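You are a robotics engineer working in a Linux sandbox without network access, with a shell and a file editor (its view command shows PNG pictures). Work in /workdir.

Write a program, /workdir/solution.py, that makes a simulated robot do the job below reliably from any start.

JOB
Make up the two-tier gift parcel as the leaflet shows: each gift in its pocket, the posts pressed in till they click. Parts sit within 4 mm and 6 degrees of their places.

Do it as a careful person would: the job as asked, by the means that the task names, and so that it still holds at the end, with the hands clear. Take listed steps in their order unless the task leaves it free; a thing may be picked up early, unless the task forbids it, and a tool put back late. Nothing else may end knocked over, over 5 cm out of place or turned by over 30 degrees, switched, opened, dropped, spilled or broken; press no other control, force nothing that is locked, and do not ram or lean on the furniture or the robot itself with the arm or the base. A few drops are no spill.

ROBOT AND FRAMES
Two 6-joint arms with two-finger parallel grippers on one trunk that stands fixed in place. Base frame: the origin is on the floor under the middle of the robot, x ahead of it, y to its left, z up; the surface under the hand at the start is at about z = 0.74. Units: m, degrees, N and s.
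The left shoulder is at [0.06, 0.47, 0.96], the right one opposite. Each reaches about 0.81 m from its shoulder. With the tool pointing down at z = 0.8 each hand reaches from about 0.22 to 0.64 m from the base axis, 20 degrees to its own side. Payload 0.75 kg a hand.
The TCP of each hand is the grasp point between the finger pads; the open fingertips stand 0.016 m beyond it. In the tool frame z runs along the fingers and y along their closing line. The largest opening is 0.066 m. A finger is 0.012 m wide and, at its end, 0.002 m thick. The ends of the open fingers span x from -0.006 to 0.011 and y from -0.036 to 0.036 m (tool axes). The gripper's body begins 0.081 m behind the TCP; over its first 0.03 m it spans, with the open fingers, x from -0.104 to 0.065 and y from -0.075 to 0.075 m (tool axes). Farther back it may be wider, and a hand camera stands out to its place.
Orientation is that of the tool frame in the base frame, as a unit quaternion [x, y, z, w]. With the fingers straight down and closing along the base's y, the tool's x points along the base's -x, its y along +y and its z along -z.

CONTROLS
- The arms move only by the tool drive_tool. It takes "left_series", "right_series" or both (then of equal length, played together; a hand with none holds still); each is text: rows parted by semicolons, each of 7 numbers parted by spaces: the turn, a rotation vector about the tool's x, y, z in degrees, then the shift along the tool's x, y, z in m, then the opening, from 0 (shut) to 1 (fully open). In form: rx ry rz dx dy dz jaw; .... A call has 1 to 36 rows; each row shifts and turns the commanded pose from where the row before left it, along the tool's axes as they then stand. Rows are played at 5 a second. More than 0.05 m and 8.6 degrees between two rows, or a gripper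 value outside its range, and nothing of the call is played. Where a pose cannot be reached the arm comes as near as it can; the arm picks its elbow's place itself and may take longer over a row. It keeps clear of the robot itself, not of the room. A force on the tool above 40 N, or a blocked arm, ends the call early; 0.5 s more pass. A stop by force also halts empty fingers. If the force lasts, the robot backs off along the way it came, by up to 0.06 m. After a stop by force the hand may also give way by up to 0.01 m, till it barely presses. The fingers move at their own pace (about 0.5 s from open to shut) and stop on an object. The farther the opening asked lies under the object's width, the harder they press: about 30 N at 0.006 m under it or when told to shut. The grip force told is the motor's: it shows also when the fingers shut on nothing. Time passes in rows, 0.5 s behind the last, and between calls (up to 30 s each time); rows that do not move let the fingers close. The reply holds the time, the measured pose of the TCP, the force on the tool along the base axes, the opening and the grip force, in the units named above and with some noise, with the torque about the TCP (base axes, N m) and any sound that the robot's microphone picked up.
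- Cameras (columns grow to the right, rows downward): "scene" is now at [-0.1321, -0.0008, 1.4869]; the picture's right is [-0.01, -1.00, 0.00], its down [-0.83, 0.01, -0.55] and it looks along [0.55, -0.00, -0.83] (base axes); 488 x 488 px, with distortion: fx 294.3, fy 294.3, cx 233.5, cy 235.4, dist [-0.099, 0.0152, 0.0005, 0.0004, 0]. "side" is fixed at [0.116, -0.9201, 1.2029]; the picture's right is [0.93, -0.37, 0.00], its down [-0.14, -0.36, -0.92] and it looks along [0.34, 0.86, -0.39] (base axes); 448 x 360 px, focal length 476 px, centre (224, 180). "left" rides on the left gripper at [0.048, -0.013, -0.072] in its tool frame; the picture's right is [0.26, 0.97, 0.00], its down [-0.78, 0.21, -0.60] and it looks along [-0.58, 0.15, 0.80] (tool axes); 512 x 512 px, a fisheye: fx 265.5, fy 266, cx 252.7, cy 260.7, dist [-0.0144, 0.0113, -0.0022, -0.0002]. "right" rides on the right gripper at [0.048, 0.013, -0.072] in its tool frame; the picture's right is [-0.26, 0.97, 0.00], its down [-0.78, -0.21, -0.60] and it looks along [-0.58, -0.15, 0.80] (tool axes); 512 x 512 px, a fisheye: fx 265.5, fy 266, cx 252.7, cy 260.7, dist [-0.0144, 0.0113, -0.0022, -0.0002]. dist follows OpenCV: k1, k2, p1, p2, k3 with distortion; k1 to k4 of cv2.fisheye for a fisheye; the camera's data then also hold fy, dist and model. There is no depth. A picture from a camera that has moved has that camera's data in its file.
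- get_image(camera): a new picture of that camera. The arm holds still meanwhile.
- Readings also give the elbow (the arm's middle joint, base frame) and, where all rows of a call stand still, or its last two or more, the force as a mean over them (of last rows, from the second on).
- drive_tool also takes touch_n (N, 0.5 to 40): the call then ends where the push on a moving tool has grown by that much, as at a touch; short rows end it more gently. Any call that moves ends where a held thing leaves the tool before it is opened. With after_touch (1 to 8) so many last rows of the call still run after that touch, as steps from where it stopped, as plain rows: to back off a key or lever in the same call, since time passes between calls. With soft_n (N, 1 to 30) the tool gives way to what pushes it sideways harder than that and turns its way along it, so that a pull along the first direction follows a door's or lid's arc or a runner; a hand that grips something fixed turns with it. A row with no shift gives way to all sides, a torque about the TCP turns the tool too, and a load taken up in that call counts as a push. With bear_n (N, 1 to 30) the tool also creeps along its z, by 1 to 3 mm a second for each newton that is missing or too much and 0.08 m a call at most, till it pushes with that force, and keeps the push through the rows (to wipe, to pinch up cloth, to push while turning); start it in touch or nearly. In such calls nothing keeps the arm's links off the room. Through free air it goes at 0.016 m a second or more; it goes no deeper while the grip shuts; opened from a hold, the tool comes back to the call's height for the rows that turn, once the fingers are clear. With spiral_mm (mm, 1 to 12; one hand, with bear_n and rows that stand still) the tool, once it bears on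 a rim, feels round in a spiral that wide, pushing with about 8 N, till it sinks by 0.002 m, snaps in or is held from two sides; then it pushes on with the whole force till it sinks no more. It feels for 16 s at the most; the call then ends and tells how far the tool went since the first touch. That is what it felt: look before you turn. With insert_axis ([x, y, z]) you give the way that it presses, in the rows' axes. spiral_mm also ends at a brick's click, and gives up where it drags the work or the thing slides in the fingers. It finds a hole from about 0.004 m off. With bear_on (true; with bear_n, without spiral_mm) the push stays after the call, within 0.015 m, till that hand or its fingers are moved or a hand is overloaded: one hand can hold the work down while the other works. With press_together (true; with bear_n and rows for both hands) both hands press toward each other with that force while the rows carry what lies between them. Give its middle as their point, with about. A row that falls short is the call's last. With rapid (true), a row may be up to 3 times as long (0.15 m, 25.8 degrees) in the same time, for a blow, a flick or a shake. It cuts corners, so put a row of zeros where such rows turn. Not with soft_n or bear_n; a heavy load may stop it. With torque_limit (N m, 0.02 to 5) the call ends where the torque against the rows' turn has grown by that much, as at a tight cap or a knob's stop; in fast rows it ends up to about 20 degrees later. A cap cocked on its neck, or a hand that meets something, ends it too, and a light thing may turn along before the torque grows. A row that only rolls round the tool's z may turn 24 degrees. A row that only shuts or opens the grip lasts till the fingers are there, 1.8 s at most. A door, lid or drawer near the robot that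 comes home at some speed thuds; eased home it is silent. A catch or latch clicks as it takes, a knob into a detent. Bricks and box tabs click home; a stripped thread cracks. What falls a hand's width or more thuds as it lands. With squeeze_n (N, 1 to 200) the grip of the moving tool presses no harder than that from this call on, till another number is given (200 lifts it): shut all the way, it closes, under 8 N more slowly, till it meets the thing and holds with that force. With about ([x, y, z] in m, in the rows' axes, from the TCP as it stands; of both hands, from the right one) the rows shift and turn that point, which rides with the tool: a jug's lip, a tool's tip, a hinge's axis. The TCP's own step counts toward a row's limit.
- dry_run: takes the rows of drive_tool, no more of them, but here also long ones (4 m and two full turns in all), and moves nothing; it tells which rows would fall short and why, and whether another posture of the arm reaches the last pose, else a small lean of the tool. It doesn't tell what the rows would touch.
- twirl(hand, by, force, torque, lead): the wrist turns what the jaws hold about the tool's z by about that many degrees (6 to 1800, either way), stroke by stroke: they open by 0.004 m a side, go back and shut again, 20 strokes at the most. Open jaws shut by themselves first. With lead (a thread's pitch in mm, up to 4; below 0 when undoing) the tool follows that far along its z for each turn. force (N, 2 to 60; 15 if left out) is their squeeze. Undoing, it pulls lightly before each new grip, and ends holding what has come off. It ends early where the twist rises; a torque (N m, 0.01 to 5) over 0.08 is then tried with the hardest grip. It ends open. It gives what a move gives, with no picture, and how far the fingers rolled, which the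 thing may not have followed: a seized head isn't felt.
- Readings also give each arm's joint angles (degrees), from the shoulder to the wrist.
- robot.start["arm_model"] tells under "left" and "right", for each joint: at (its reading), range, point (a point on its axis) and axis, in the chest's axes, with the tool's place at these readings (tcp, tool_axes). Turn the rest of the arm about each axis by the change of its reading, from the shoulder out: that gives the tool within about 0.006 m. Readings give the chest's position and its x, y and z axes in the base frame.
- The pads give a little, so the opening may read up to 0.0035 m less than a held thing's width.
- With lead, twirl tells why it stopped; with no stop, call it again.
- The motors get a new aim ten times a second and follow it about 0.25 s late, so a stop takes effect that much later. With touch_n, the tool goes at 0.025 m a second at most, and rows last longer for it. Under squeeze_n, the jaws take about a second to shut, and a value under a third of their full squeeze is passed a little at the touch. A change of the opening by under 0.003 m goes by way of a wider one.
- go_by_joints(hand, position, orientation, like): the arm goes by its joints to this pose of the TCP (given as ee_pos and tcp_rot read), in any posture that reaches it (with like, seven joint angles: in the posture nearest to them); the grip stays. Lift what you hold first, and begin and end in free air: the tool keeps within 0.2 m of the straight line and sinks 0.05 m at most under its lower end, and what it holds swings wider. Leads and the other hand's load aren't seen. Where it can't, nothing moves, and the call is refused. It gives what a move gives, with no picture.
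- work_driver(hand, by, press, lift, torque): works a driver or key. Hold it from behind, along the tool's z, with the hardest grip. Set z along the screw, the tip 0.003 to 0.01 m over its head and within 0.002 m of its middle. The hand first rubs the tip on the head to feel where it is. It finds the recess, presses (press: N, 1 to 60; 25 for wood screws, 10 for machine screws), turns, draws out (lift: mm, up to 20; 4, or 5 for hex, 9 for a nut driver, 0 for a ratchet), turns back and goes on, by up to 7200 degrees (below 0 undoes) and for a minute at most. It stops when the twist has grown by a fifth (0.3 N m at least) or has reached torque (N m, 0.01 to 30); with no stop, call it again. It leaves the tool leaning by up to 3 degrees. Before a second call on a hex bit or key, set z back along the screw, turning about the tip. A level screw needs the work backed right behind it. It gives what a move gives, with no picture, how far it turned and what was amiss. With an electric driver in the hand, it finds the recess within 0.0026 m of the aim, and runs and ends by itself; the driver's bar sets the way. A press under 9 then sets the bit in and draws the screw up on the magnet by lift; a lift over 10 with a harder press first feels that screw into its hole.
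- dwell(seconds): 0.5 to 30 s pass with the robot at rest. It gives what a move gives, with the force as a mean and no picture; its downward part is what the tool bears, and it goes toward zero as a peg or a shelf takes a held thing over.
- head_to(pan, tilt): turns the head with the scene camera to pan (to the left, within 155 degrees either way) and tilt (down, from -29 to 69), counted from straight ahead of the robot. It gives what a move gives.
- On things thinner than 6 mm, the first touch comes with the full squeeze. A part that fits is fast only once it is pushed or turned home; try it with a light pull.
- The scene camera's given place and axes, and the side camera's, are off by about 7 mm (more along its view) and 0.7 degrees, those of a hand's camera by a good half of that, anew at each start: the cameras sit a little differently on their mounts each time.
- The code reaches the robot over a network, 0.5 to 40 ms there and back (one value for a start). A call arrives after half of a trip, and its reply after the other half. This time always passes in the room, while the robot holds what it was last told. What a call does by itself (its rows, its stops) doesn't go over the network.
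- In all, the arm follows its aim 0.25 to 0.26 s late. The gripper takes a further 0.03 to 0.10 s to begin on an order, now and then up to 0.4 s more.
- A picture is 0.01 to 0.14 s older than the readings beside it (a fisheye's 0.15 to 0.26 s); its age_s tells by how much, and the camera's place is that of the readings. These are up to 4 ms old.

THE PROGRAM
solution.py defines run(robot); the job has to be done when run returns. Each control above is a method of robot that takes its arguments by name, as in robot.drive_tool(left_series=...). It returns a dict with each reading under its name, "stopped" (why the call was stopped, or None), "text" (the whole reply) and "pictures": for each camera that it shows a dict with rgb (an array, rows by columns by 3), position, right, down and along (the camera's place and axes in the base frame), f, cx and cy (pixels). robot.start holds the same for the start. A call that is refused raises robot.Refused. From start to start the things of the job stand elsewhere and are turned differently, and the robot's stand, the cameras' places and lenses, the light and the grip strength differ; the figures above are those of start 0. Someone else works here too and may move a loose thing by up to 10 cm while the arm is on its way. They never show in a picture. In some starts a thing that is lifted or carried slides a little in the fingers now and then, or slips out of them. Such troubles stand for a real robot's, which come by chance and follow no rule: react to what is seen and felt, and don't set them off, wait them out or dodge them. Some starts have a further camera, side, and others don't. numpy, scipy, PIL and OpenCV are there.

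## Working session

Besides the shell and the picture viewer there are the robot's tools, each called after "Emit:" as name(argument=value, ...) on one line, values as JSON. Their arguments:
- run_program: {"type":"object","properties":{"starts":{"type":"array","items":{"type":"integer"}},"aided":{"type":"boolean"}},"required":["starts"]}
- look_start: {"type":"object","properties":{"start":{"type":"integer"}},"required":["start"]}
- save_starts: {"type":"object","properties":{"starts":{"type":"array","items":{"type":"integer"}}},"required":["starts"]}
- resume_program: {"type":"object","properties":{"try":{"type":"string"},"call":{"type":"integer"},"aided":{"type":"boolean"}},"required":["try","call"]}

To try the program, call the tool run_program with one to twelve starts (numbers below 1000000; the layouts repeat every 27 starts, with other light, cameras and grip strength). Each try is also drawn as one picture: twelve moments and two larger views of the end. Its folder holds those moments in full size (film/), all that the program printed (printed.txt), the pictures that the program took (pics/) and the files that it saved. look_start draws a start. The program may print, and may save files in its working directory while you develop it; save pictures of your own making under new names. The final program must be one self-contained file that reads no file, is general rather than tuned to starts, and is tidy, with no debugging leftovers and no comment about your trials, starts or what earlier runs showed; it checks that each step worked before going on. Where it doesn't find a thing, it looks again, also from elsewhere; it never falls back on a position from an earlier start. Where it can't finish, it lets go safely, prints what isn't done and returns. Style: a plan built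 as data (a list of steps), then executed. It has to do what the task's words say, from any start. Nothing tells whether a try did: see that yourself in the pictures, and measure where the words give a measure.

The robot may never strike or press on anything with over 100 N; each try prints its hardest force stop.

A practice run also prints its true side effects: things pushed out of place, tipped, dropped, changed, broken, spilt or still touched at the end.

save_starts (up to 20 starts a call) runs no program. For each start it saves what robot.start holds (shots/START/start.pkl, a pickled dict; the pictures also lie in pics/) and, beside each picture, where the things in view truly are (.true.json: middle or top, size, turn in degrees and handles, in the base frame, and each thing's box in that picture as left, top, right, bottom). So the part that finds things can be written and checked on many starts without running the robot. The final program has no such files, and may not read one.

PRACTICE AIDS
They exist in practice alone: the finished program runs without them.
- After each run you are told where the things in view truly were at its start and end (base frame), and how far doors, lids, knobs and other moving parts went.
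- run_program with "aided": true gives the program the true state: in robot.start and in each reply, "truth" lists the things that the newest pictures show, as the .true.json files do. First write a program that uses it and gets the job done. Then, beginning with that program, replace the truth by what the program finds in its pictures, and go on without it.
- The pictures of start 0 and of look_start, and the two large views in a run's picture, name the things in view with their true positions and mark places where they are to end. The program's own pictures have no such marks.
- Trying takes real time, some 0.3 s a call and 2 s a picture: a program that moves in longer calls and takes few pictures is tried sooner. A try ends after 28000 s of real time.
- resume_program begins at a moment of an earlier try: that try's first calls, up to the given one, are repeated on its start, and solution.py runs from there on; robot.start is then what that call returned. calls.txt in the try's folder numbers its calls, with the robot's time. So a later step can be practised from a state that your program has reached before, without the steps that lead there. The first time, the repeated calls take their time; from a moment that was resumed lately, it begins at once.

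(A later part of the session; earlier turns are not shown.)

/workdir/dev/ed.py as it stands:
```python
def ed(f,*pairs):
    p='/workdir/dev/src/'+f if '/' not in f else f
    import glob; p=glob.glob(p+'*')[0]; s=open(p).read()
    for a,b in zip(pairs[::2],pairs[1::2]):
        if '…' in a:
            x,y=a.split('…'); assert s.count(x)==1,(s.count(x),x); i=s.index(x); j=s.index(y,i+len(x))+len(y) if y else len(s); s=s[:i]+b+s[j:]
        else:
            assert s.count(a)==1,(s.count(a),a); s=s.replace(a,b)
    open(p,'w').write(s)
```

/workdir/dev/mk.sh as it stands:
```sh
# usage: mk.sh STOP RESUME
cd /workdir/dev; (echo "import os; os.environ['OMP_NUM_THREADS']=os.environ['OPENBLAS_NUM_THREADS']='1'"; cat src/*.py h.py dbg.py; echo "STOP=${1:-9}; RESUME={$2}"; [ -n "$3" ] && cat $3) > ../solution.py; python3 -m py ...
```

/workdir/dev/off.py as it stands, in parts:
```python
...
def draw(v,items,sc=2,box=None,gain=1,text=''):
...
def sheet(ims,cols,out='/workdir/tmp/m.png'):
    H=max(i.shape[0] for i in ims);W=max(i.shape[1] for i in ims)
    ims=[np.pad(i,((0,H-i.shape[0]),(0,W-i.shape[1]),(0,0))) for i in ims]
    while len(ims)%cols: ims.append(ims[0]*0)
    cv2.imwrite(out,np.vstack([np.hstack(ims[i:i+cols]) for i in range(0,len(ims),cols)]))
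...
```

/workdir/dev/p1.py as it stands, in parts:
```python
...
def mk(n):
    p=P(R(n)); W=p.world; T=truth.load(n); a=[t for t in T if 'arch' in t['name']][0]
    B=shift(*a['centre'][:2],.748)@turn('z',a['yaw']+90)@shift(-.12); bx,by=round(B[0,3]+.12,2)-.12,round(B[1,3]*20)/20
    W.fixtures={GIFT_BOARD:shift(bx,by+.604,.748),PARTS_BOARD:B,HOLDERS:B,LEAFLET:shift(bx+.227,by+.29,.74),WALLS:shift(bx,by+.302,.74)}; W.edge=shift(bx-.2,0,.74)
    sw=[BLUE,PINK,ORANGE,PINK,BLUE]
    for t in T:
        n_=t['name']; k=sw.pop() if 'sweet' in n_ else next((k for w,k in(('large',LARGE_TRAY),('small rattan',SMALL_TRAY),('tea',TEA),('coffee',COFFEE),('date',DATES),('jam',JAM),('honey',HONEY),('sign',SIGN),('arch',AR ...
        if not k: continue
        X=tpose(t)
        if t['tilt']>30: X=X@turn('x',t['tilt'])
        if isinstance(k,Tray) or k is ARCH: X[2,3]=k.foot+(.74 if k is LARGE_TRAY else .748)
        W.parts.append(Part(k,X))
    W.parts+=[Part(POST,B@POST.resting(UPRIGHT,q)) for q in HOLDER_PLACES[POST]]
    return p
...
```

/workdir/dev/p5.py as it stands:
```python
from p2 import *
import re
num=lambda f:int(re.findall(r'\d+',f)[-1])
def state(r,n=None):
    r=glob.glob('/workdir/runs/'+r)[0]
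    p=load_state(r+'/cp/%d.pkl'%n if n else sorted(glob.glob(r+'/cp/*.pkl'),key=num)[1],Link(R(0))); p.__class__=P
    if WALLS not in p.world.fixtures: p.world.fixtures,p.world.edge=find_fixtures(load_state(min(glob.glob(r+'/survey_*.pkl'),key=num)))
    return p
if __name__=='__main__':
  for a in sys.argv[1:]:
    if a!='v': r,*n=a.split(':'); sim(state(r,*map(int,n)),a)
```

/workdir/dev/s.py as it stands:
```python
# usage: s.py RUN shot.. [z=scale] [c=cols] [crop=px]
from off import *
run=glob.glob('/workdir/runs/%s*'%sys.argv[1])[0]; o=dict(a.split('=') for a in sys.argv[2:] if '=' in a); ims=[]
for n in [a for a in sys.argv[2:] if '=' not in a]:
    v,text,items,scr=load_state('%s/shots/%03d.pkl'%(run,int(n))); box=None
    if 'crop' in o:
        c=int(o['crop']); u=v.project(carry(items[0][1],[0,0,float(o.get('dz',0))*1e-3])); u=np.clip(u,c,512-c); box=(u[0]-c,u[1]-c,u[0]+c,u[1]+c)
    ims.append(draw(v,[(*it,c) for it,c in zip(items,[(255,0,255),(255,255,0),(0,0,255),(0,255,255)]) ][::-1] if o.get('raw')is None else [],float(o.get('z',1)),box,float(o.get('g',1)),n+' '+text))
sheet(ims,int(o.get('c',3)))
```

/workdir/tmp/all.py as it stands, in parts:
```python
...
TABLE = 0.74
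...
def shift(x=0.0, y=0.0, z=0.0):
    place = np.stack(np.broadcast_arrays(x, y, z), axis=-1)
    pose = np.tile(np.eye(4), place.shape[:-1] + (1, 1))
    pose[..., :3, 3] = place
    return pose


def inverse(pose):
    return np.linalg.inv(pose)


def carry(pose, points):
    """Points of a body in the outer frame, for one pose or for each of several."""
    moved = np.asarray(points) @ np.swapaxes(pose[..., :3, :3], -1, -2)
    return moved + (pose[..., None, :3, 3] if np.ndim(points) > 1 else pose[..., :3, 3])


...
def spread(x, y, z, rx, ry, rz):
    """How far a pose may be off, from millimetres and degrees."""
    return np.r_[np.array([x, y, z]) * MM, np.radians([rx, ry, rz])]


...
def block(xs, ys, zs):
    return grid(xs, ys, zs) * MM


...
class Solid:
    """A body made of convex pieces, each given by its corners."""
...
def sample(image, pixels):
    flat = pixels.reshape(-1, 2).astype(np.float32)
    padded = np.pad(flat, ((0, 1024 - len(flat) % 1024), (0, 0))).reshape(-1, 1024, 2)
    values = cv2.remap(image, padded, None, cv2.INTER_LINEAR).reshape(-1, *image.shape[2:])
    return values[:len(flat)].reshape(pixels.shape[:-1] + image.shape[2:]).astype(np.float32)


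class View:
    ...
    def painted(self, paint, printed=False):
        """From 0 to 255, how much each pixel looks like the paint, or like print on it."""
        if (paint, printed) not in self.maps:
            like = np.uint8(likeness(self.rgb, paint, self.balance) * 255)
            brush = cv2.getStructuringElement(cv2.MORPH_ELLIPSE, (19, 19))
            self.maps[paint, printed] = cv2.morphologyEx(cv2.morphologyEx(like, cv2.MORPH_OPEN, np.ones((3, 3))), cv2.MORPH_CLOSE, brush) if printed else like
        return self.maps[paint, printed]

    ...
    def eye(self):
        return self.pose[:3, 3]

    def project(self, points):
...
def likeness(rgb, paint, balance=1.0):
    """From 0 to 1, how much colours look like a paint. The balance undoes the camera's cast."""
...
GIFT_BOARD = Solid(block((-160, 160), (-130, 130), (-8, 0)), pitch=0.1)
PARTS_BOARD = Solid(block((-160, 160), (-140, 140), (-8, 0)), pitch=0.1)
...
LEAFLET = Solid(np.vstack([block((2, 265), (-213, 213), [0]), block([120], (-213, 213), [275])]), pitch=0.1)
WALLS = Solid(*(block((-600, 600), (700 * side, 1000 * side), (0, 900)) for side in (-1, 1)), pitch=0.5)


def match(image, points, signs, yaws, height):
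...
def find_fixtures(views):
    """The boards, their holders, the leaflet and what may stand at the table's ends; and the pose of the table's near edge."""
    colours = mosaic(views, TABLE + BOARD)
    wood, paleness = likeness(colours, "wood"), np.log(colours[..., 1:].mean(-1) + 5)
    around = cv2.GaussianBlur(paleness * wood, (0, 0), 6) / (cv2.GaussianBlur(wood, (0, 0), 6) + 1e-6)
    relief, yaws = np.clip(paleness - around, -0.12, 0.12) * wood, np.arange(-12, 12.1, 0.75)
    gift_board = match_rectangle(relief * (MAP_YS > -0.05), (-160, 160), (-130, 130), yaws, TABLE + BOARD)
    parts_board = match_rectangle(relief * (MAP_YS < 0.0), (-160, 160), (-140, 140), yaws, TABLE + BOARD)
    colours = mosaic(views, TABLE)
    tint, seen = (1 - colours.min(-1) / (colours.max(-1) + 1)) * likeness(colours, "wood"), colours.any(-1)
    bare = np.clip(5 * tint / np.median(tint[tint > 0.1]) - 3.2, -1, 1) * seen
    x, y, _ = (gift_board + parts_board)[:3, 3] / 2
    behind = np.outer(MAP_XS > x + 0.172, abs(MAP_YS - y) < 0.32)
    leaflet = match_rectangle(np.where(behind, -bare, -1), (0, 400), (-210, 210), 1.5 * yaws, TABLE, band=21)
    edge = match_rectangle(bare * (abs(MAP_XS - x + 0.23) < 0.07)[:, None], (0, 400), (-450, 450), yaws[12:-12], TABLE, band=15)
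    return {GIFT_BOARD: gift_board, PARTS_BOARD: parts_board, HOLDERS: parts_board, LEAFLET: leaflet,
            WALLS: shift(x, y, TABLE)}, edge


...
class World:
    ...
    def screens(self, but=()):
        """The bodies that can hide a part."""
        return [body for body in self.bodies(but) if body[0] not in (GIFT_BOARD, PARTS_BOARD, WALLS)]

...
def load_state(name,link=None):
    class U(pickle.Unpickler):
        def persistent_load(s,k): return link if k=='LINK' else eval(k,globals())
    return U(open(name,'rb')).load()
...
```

```bash
cd /workdir/dev; cat > e1.py <<'EOF'
from ed import ed
ed('g_','''(0, 900)) for side in (-1, 1)), pitch=0.5)
''','''(0, 900)) for side in (-1, 1)), pitch=0.5)
TRUNK = Solid(block((0, 175), (-640, 640), (0, 855)), pitch=0.5)
''','WALLS: shift(x, y, TABLE)}, edge','WALLS: shift(x, y, TABLE), TRUNK: np.eye(4)}, edge')
ed('h_','(GIFT_BOARD, PARTS_BOARD, WALLS)]','(GIFT_BOARD, PARTS_BOARD, WALLS, TRUNK)]')
ed('/workdir/dev/p1.py','WALLS:shift(bx,by+.302,.74)}','WALLS:shift(bx,by+.302,.74),TRUNK:np.eye(4)}')
EOF
python3 e1.py; python3 q.py 042_start12[45789] 042_start13[0-3]; (python3 fk.py 0 2 4 6 8 10 12 14 16 18 20 22 24 26 > ../tmp/p1a.txt 2>&1 &  python3 fk.py 1 3 5 7 9 11 13 15 17 19 21 23 25 > ../tmp/p1b.txt 2>&1; wait); cat ../tmp/p1a.txt ../tmp/p1b.txt | sort -n | sed 's/\[[-0-9. ]*\]//g' | tr '\n' ';'
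```

```text
< truncated: earlier output is in /tmp/bash_jobs.1000/de440ecac747/stdout >
6 -0.2] [0.5 -0.4 -0.3] [-0.5 -0.3 0.4] #21> 0.4 |171tea:L[36,54] |171-hon:L[0,0] |171tea:L[24,66] 
   <refit tea 1 0.00 [-1.4 -0.6 1. -0.2 0.4 0.6] #28> 
  !! Could not put the cartons in the back row: the tea carton has moved.
 (tea 0.85 l90) |225tea:L[36,54] |225tea:L[0,0] -0.1 |270hon:L[0,0] 1.2 |295jam:L[0,0] 0.4 |328hon:L[6,6] 0.6 |362jam:L[0,0] 0.4 |396pos:L[48,48] * p1.1 |438pos:R[36,36] * 1.9 |477pos:R[0,0] * 1.6 |509pos:R[0,0] * ppppp1.1 
   <refit large tray 3 0.15 [0.2 1. 0.3 0. 0. -0.1] #126> |599sma:R[6,6] 
   <refit large tray 2 0.00 [-0.1 0.1 -0.1 0. 0. 0. ] #142> 
  !! contents [np.True_, np.True_, np.True_, np.True_]
 1.0 |633blu:L[18,18] 0.2 |665pin:L[0,0] 1.0 |693ora:L[12,12] 1.0 |720pin:L[1,0] 0.9 |749blu:L[0,0] 5.9 |774sig:R[6,6] 1.7 |813arc:R[18,18] 1.2 CP 857 end t 1426.9 cpu 158 00:06:35
## 042_start131 18 rms 1.02 (coffee 0.44 l90) (jam 0.37 l18) |70SITElar:R[30,30] |70-cof:L[0,0] |70SITElar:R[30,30] |116dat:L[30,30] 0.0 |147cof:L[0,0] |147cof:L[42,48] |147cof:L[12,12] -0.5 |219tea:L[0,0] -0.5 |244hon:L[18,18] 0.1 |269jam:L[6,12] 
   <in hand 1 0.12 [-1. -0.2 -0.4 0. -0.1 -0. ] w 43.3 #34> 
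   <in hand 3 0.46 [-1. 0.1 0. -3.4 -3.6 0.5] w 43.1 loose 274 360 [-0.3 -0.3 -0.2] [-1.1 0.6 0.4] [0.1 -0.1 0. ] #38> 0.9 |303hon:L[1,0] 1.0 |331jam:L[44,42] 0.3 |356pos:R[30,30] * pp1.3 |398pos:R[25,24] * 0.3 |436pos:R[0,0] * 1.5 |471pos:R[0,0] * 0.7 |513sma:R[0,0] 
   <refit large tray 2 0.00 [-0.2 0. -0.1 -0. -0. 0. ] #102> 0.8 |548blu:L[36,36] -0.2 |578pin:L[30,30] 0.9 |605ora:L[18,18] -0.0 |638pin:L[48,48] 
   <refit small tray 3 0.06 [0.2 2.9 0.8 0.2 -0. 0.1] #123> 
  !! contents [np.False_, np.False_, np.False_]
 
  !! Could not put the sweets in the small tray: the small tray has moved.
 
  !! contents [np.False_, np.False_, np.True_]
 |712pin:L[48,48] 0.3 |738blu:L[6,6] -0.0 |770sig:R[6,6] 2.5 |800arc:R[18,18] 
   <refit small tray 3 0.11 [1.7 0.9 0.3 0. -0. 0.1] #160> 
  !! contents [np.True_, np.True_, np.True_, np.True_, np.True_, np.True_]
 0.8 CP 851 end t 1425.3 cpu 169 00:07:59
## 042_start132 18 rms 1.00 (jam 0.30 l14) |77SITElar:R[0,0] |77-cof:L[48,48] <at grasp [-0.8 1. -3.7 0. 0.4 0. ] [0.1 0.2 0. -1.2 0.2 1.2] F 3.3> |77SITElar:R[0,0] |77-blu:L[0,0] 
   <refit blue sweet 1 0.00 [-0.2 -0.2 1.7 0. -0.1 -0.1] #8> 
  !! Could not set the large tray within reach: the blue sweet carton has moved.
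 |127SITElar:R[0,0] |127-blu:L[24,24] |127SITElar:R[0,0] |169dat:L[48,48] pppp0.0 |218cof:L[30,30] 0.2 |245tea:L[24,24] 0.2 |270hon:L[42,42] 1.0 |297jam:R[13,12] 0.5 |328hon:L[6,6] 0.9 |362jam:L[6,6] 0.6 |392pos:R[18,18] * 0.7 |433pos:R[12,12] 
   <in hand 1 0.19 [-0.5 0.6 0.2 -0.1 -0. 0. ] w 12.5 #94> * 0.9 |473pos:R[0,0] * 1.0 |509pos:R[0,0] * 0.3 |552sma:R[0,0] 
   <refit large tray 2 0.00 [-0.2 -0.3 -0.9 -0.1 -0. 0. ] #136> 
  !! contents [np.True_, np.True_, np.True_, np.True_, np.True_, np.True_, np.True_, np.True_]
 1.4 |586blu:L[18,18] |586blu:R[48,48] 
   <in hand 1 0.14 [0.7 0. 0.2 0. -0.2 -0. ] w 27.3 #146> 0.6 |645pin:L[42,42] 0.5 |674ora:L[36,36] 0.2 |702pin:L[24,24] 0.4 |727blu:L[12,12] 0.2 |757sig:R[0,0] 
   <in hand 1 0.14 [2.1 0.3 0.2 -0.2 0.3 -0. ] w 1.8 #171> 0.6 |792arc:R[0,0] 0.9 CP 844 end t 1444.5 cpu 163 00:07:06
## 042_start133 18 rms 0.78 (pink 0.71 l90) (coffee 0.37 l10) |69SITElar:R[0,0] |69-blu:L[0,0] |69SITElar:R[0,0] |115dat:L[36,36] 
   <in hand 1 0.74 [0.8 -0.1 3.9 0.5 -1.1 -0.3] w 32.5 loose #12> 0.5 |146cof:L[8,18] p-0.3 |192tea:L[18,18] 0.7 |220hon:L[30,30] 0.5 |245jam:L[12,12] 0.2 |276hon:L[0,0] 0.4 |301jam:L[0,0] 0.5 |326pos:R[12,12] * 0.4 |362pos:R[6,6] * p0.1 |397pos:R[0,0] * 0.8 |429pos:R[0,0] * 1.1 |470sma:R[0,0] 
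   <refit large tray 2 0.00 [0.1 -0.1 -0.3 -0. 0. -0. ] #96> 
  !! contents [np.True_, np.True_, np.True_, np.True_, np.True_, np.True_, np.True_, np.True_]
 1.5 |504blu:L[43,42] p3.3 |544pin:L[30,30] 4.4 |567ora:L[24,24] 0.8 |600pin:L[36,36] |600pin:L[54,36] 0.9 |659blu:L[0,0] 0.2 |685sig:R[2,0] 3.2 |723arc:R[0,0] 1.8 CP 766 end t 1242.5 cpu 144 00:05:17
Still running in the background as job /tmp/bash_jobs.1000/de440ecac747 (pid 9202).
```

```bash
cd /workdir/dev; python3 q.py 042_start12[45789] 042_start130 | grep -A0 "##\|!!\|<" | grep -v "contents\|refit large tray 2" | cut -c1-135 | head -40; python3 s.py 042_start131 123 124 160 161 z=.7 c=4
```

```text
## 042_start124 18 rms 0.87 (blue 0.71 l90) |69SITElar:R[0,0] 
  !! Could not set the large tray within reach: the large tray has moved.
--
   <refit large tray 4 0.03 [1.1 -1.1 0.6 -0.1 -0.1 0.1] #6> 
--
   <refit coffee 1 0.77 [8.4 -1. -4. -2.5 -10.8 -0.4] looseloose #55> 
  !! SHIFTED
--
   <refit coffee 1 0.58 [4.5 -0.5 -2.3 -2.5 -5.9 -1.2] loose #56> 
  !! SHIFTED
--
   <in hand 1 0.12 [0.3 -0.3 -0.5 -0.1 -0.2 -0.1] w 32.7 #58> 
  !! sought in hand 0.30
--
   <in hand 3 0.11 [-1. 0.8 0.3 3. 4.2 0.5] w 32.3 loose 0 0 #62> 
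  !! Could not put the cartons in the back row: the coffee carton is not seen well in the hand.
--
   <refit coffee 3 0.63 [-19.3 -4.8 3.4 6.5 16.1 2.8] loose #91> |241cof:L[1,0] 
   <refit coffee 1 0.57 [5.7 -1.4 -3.3 -1.9 -10.3 -2.7] looseloose #105> 
  !! SHIFTED
--
  !! sought in hand 0.29
--
   <in hand 3 0.15 [0.7 -0. 0.6 -0. 0.3 0.2] w 33.2 0 0 #111> ppppp15.0 
   <in hand 3 0.25 [-2.5 0.3 -1.6 -4.5 11.6 0.4] w 33.1 loose 470 625 [0.9 0.3 0.4] [-0.3 -0.1 -0.2] [0.1 -0.2 0.9] #118> ppppp9.5 
   <in hand 3 0.65 [-1.4 0.5 -1. 2.3 5.8 -0.5] w 32.7 loose 451 621 [1.1 -0.2 -0. ] [-0.4 0. 0.1] [-0.1 -0.3 0.3] #125> 0.1 |357dat:L[1
   <in hand 1 0.11 [0.9 -0.2 0.3 -0. -0.2 -0. ] w 12.7 #159> * -0.7 |581pos:R[0,0] * 1.4 |618pos:R[0,0] * 1.1 |660sma:R[0,0] 
--
## 042_start125 18 rms 0.89 (honey 0.43 l14) |77SITElar:L[0,0] |77-pin:L[0,0] |77SITElar:L[0,0] |118dat:L[24,24] -0.1 |146cof:L[6,6] p1
   <sits coffee 1 0.77 [-0.8 -9.6 -7. -14.3 3.8 -3.9] loose #18> |197tea:L[0,0] -0.5 |231hon:L[10,12] 1.4 |265jam:L[6,6] 0.3 |300hon:L[
   <in hand 1 0.00 [0.3 -1.4 -0.3 0.1 -0. -0.1] w 12.3 #53> * 0.2 |391pos:R[30,30] * 1.9 |421pos:R[1,0] 
   <in hand 1 0.12 [0.1 -0.9 -0.1 0.3 -0.1 -0. ] w 12.4 #71> * 0.1 |456pos:R[0,0] * 1.2 
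  !! Could not set the small tray on the posts: the small tray has moved.
--
   <refit large tray 5 0.00 [-0.1 0. -0. -0. -0. 0. ] #101> 
--
   <refit small tray 2 0.03 [0.7 -0.6 -0.3 -0.1 0. 0. ] #103> 
--
   <in hand 1 0.11 [0.8 -0.8 -0.2 -0.1 -0.1 -0.3] w 2.1 #175> 0.8 |779arc:R[18,18] 
   <in hand 1 0.18 [0. 0.5 0.3 0.1 -0.2 0.3] w 12.2 #184> 1.2 CP 823 end t 1431.4 cpu 156 00:06:45
```

View /workdir/tmp/m.png

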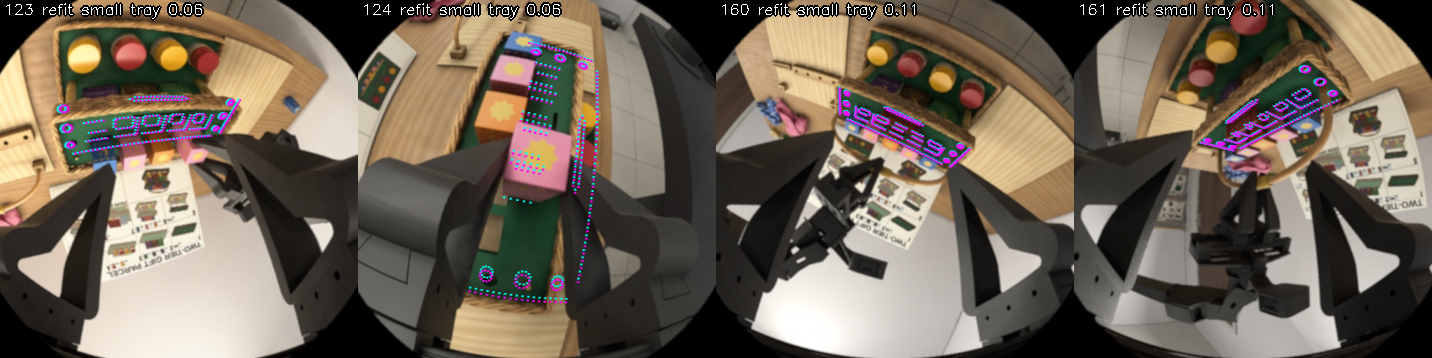

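```bash
cd /workdir/dev; cat > t1.py <<'EOF'
from off import *
A=[];B=[]
for r,n in ('124',55),('124',105),('124',58),('124',62),('134',7),('125',18):
    v,text,items,scr=load_state('/workdir/runs/042_start%s/shots/%03d.pkl'%(r,n)); c=110; u=np.clip(v.project(items[1][1][:3,3]),c,512-c); box=(u[0]-c,u[1]-c,u[0]+c,u[1]+c)
    A.append(draw(v,[(*items[1],(255,255,0))],1.05,box,1.3,r+' '+str(n))); w=copy.copy(v); w.rgb=np.dstack([np.uint8(255*likeness(v.rgb,'brown',v.balance)),v.painted('brown',True),v.painted('brown',True)]); B.append(draw(w,[items[0]],1.05,box))
    T=items[1][1]; e=carry(inverse(T),v.eye); k=int(abs(e[1])/17>abs(e[0])/28); 
    for nm,P in ('top',block((-22,22),(-10,10),[38])),('side',(block([28],(-12,-6,6,12),(0,10,34)) if k==0 else block((-22,-16,16,22),[17],(0,10,34)))*[np.sign(e[0]),np.sign(e[1]),1]):
        c=np.median(sample(v.rgb,v.project(carry(T,P))),0)*v.balance; print(r,n,nm,cv2.cvtColor(np.float32([[c]])/255,cv2.COLOR_RGB2HSV)[0,0],end='; ')
    print()
sheet(A+B,6)
EOF
python3 t1.py
```

```text
124 55 top [18.6   0.48  0.46]; 124 55 side [28.37  0.45  0.49]; 
124 105 top [20.2   0.49  0.41]; 124 105 side [27.06  0.46  0.42]; 
124 58 top [20.42  0.53  0.36]; 124 58 side [22.67  0.62  0.44]; 
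124 62 top [18.29  0.47  0.2 ]; 124 62 side [27.17  0.52  0.21]; 
134 7 top [21.29  0.42  0.48]; 134 7 side [25.93  0.46  0.41]; 
125 18 top [19.54  0.43  0.49]; 125 18 side [23.72  0.45  0.44]; 
```

View /workdir/tmp/m.png

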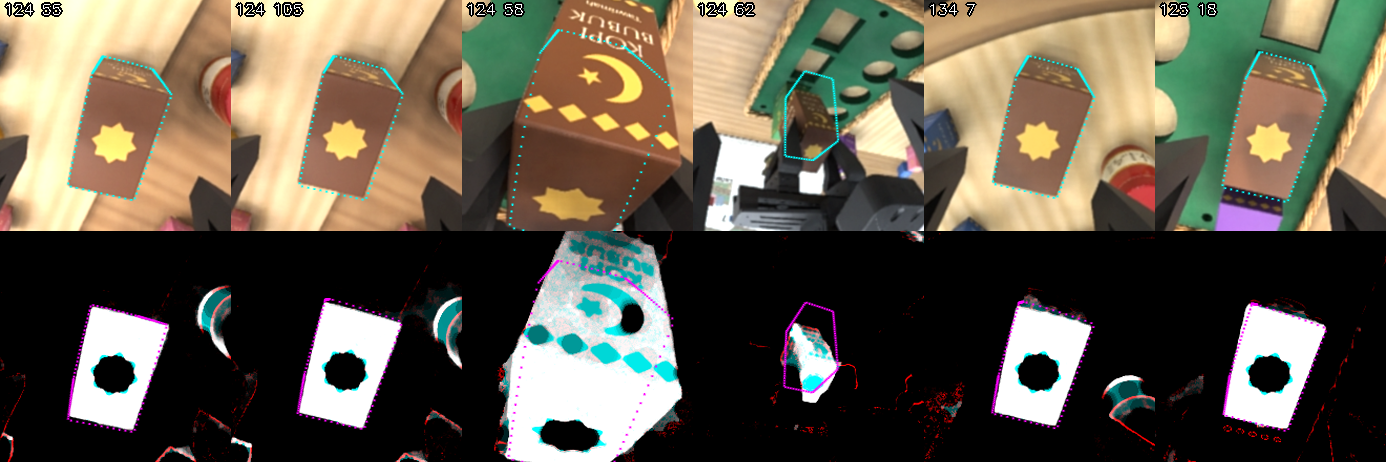

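```bash
cd /workdir/dev; cat > e1.py <<'EOF'
from ed import ed
ed('h_','''        elif settled is None:…spread(8, 8, 1, 0.4, 0.4, 12), spread(8, 8, 4, 6, 6, 12)
''','''        else:
            tilt = 1.5 if settled is None else 0.4
            doubts = [spread(2, 2, 1, tilt, tilt, 3), spread(8, 8, 1, tilt, tilt, 12)]
            doubts += [spread(8, 8, 4, 6, 6, 12)] * (len(views) > 1)
''')
EOF
while [ ! -f /tmp/bash_jobs.1000/de440ecac747/rc ]; do sleep 5; done; python3 e1.py; tail -1 /tmp/bash_jobs.1000/de440ecac747/stdout | sed 's/calls //g; s/  */ /g'; python3 fk.py 042_start123:751;  sh mk.sh 99 ""
```

```text
0 531 43s ;1 528 44s ;2 539 50s ;3 510 35s ;4 537 44s ;5 526 36s ;6 550 64s ;7 490 27s ;8 522 37s ;9 582 49s ;10 488 30s ;11 522 37s ;12 515 38s ;13 513 33s ;14 536 51s ;15 560 51s ;16 509 41s ;17 500 35s ;18 505 40s ;19 545 50s ;20 518 42s ;21 534 52s ;22 532 50s ;23 523 45s ;24 530 46s ;25 521 43s ;26 541 54s ;042_start123:751 calls 67 5s [ -87.  -22.   27.  -29.   25. -102.] [ 62.  47. 106.  45. 109.  87.] [] []
```

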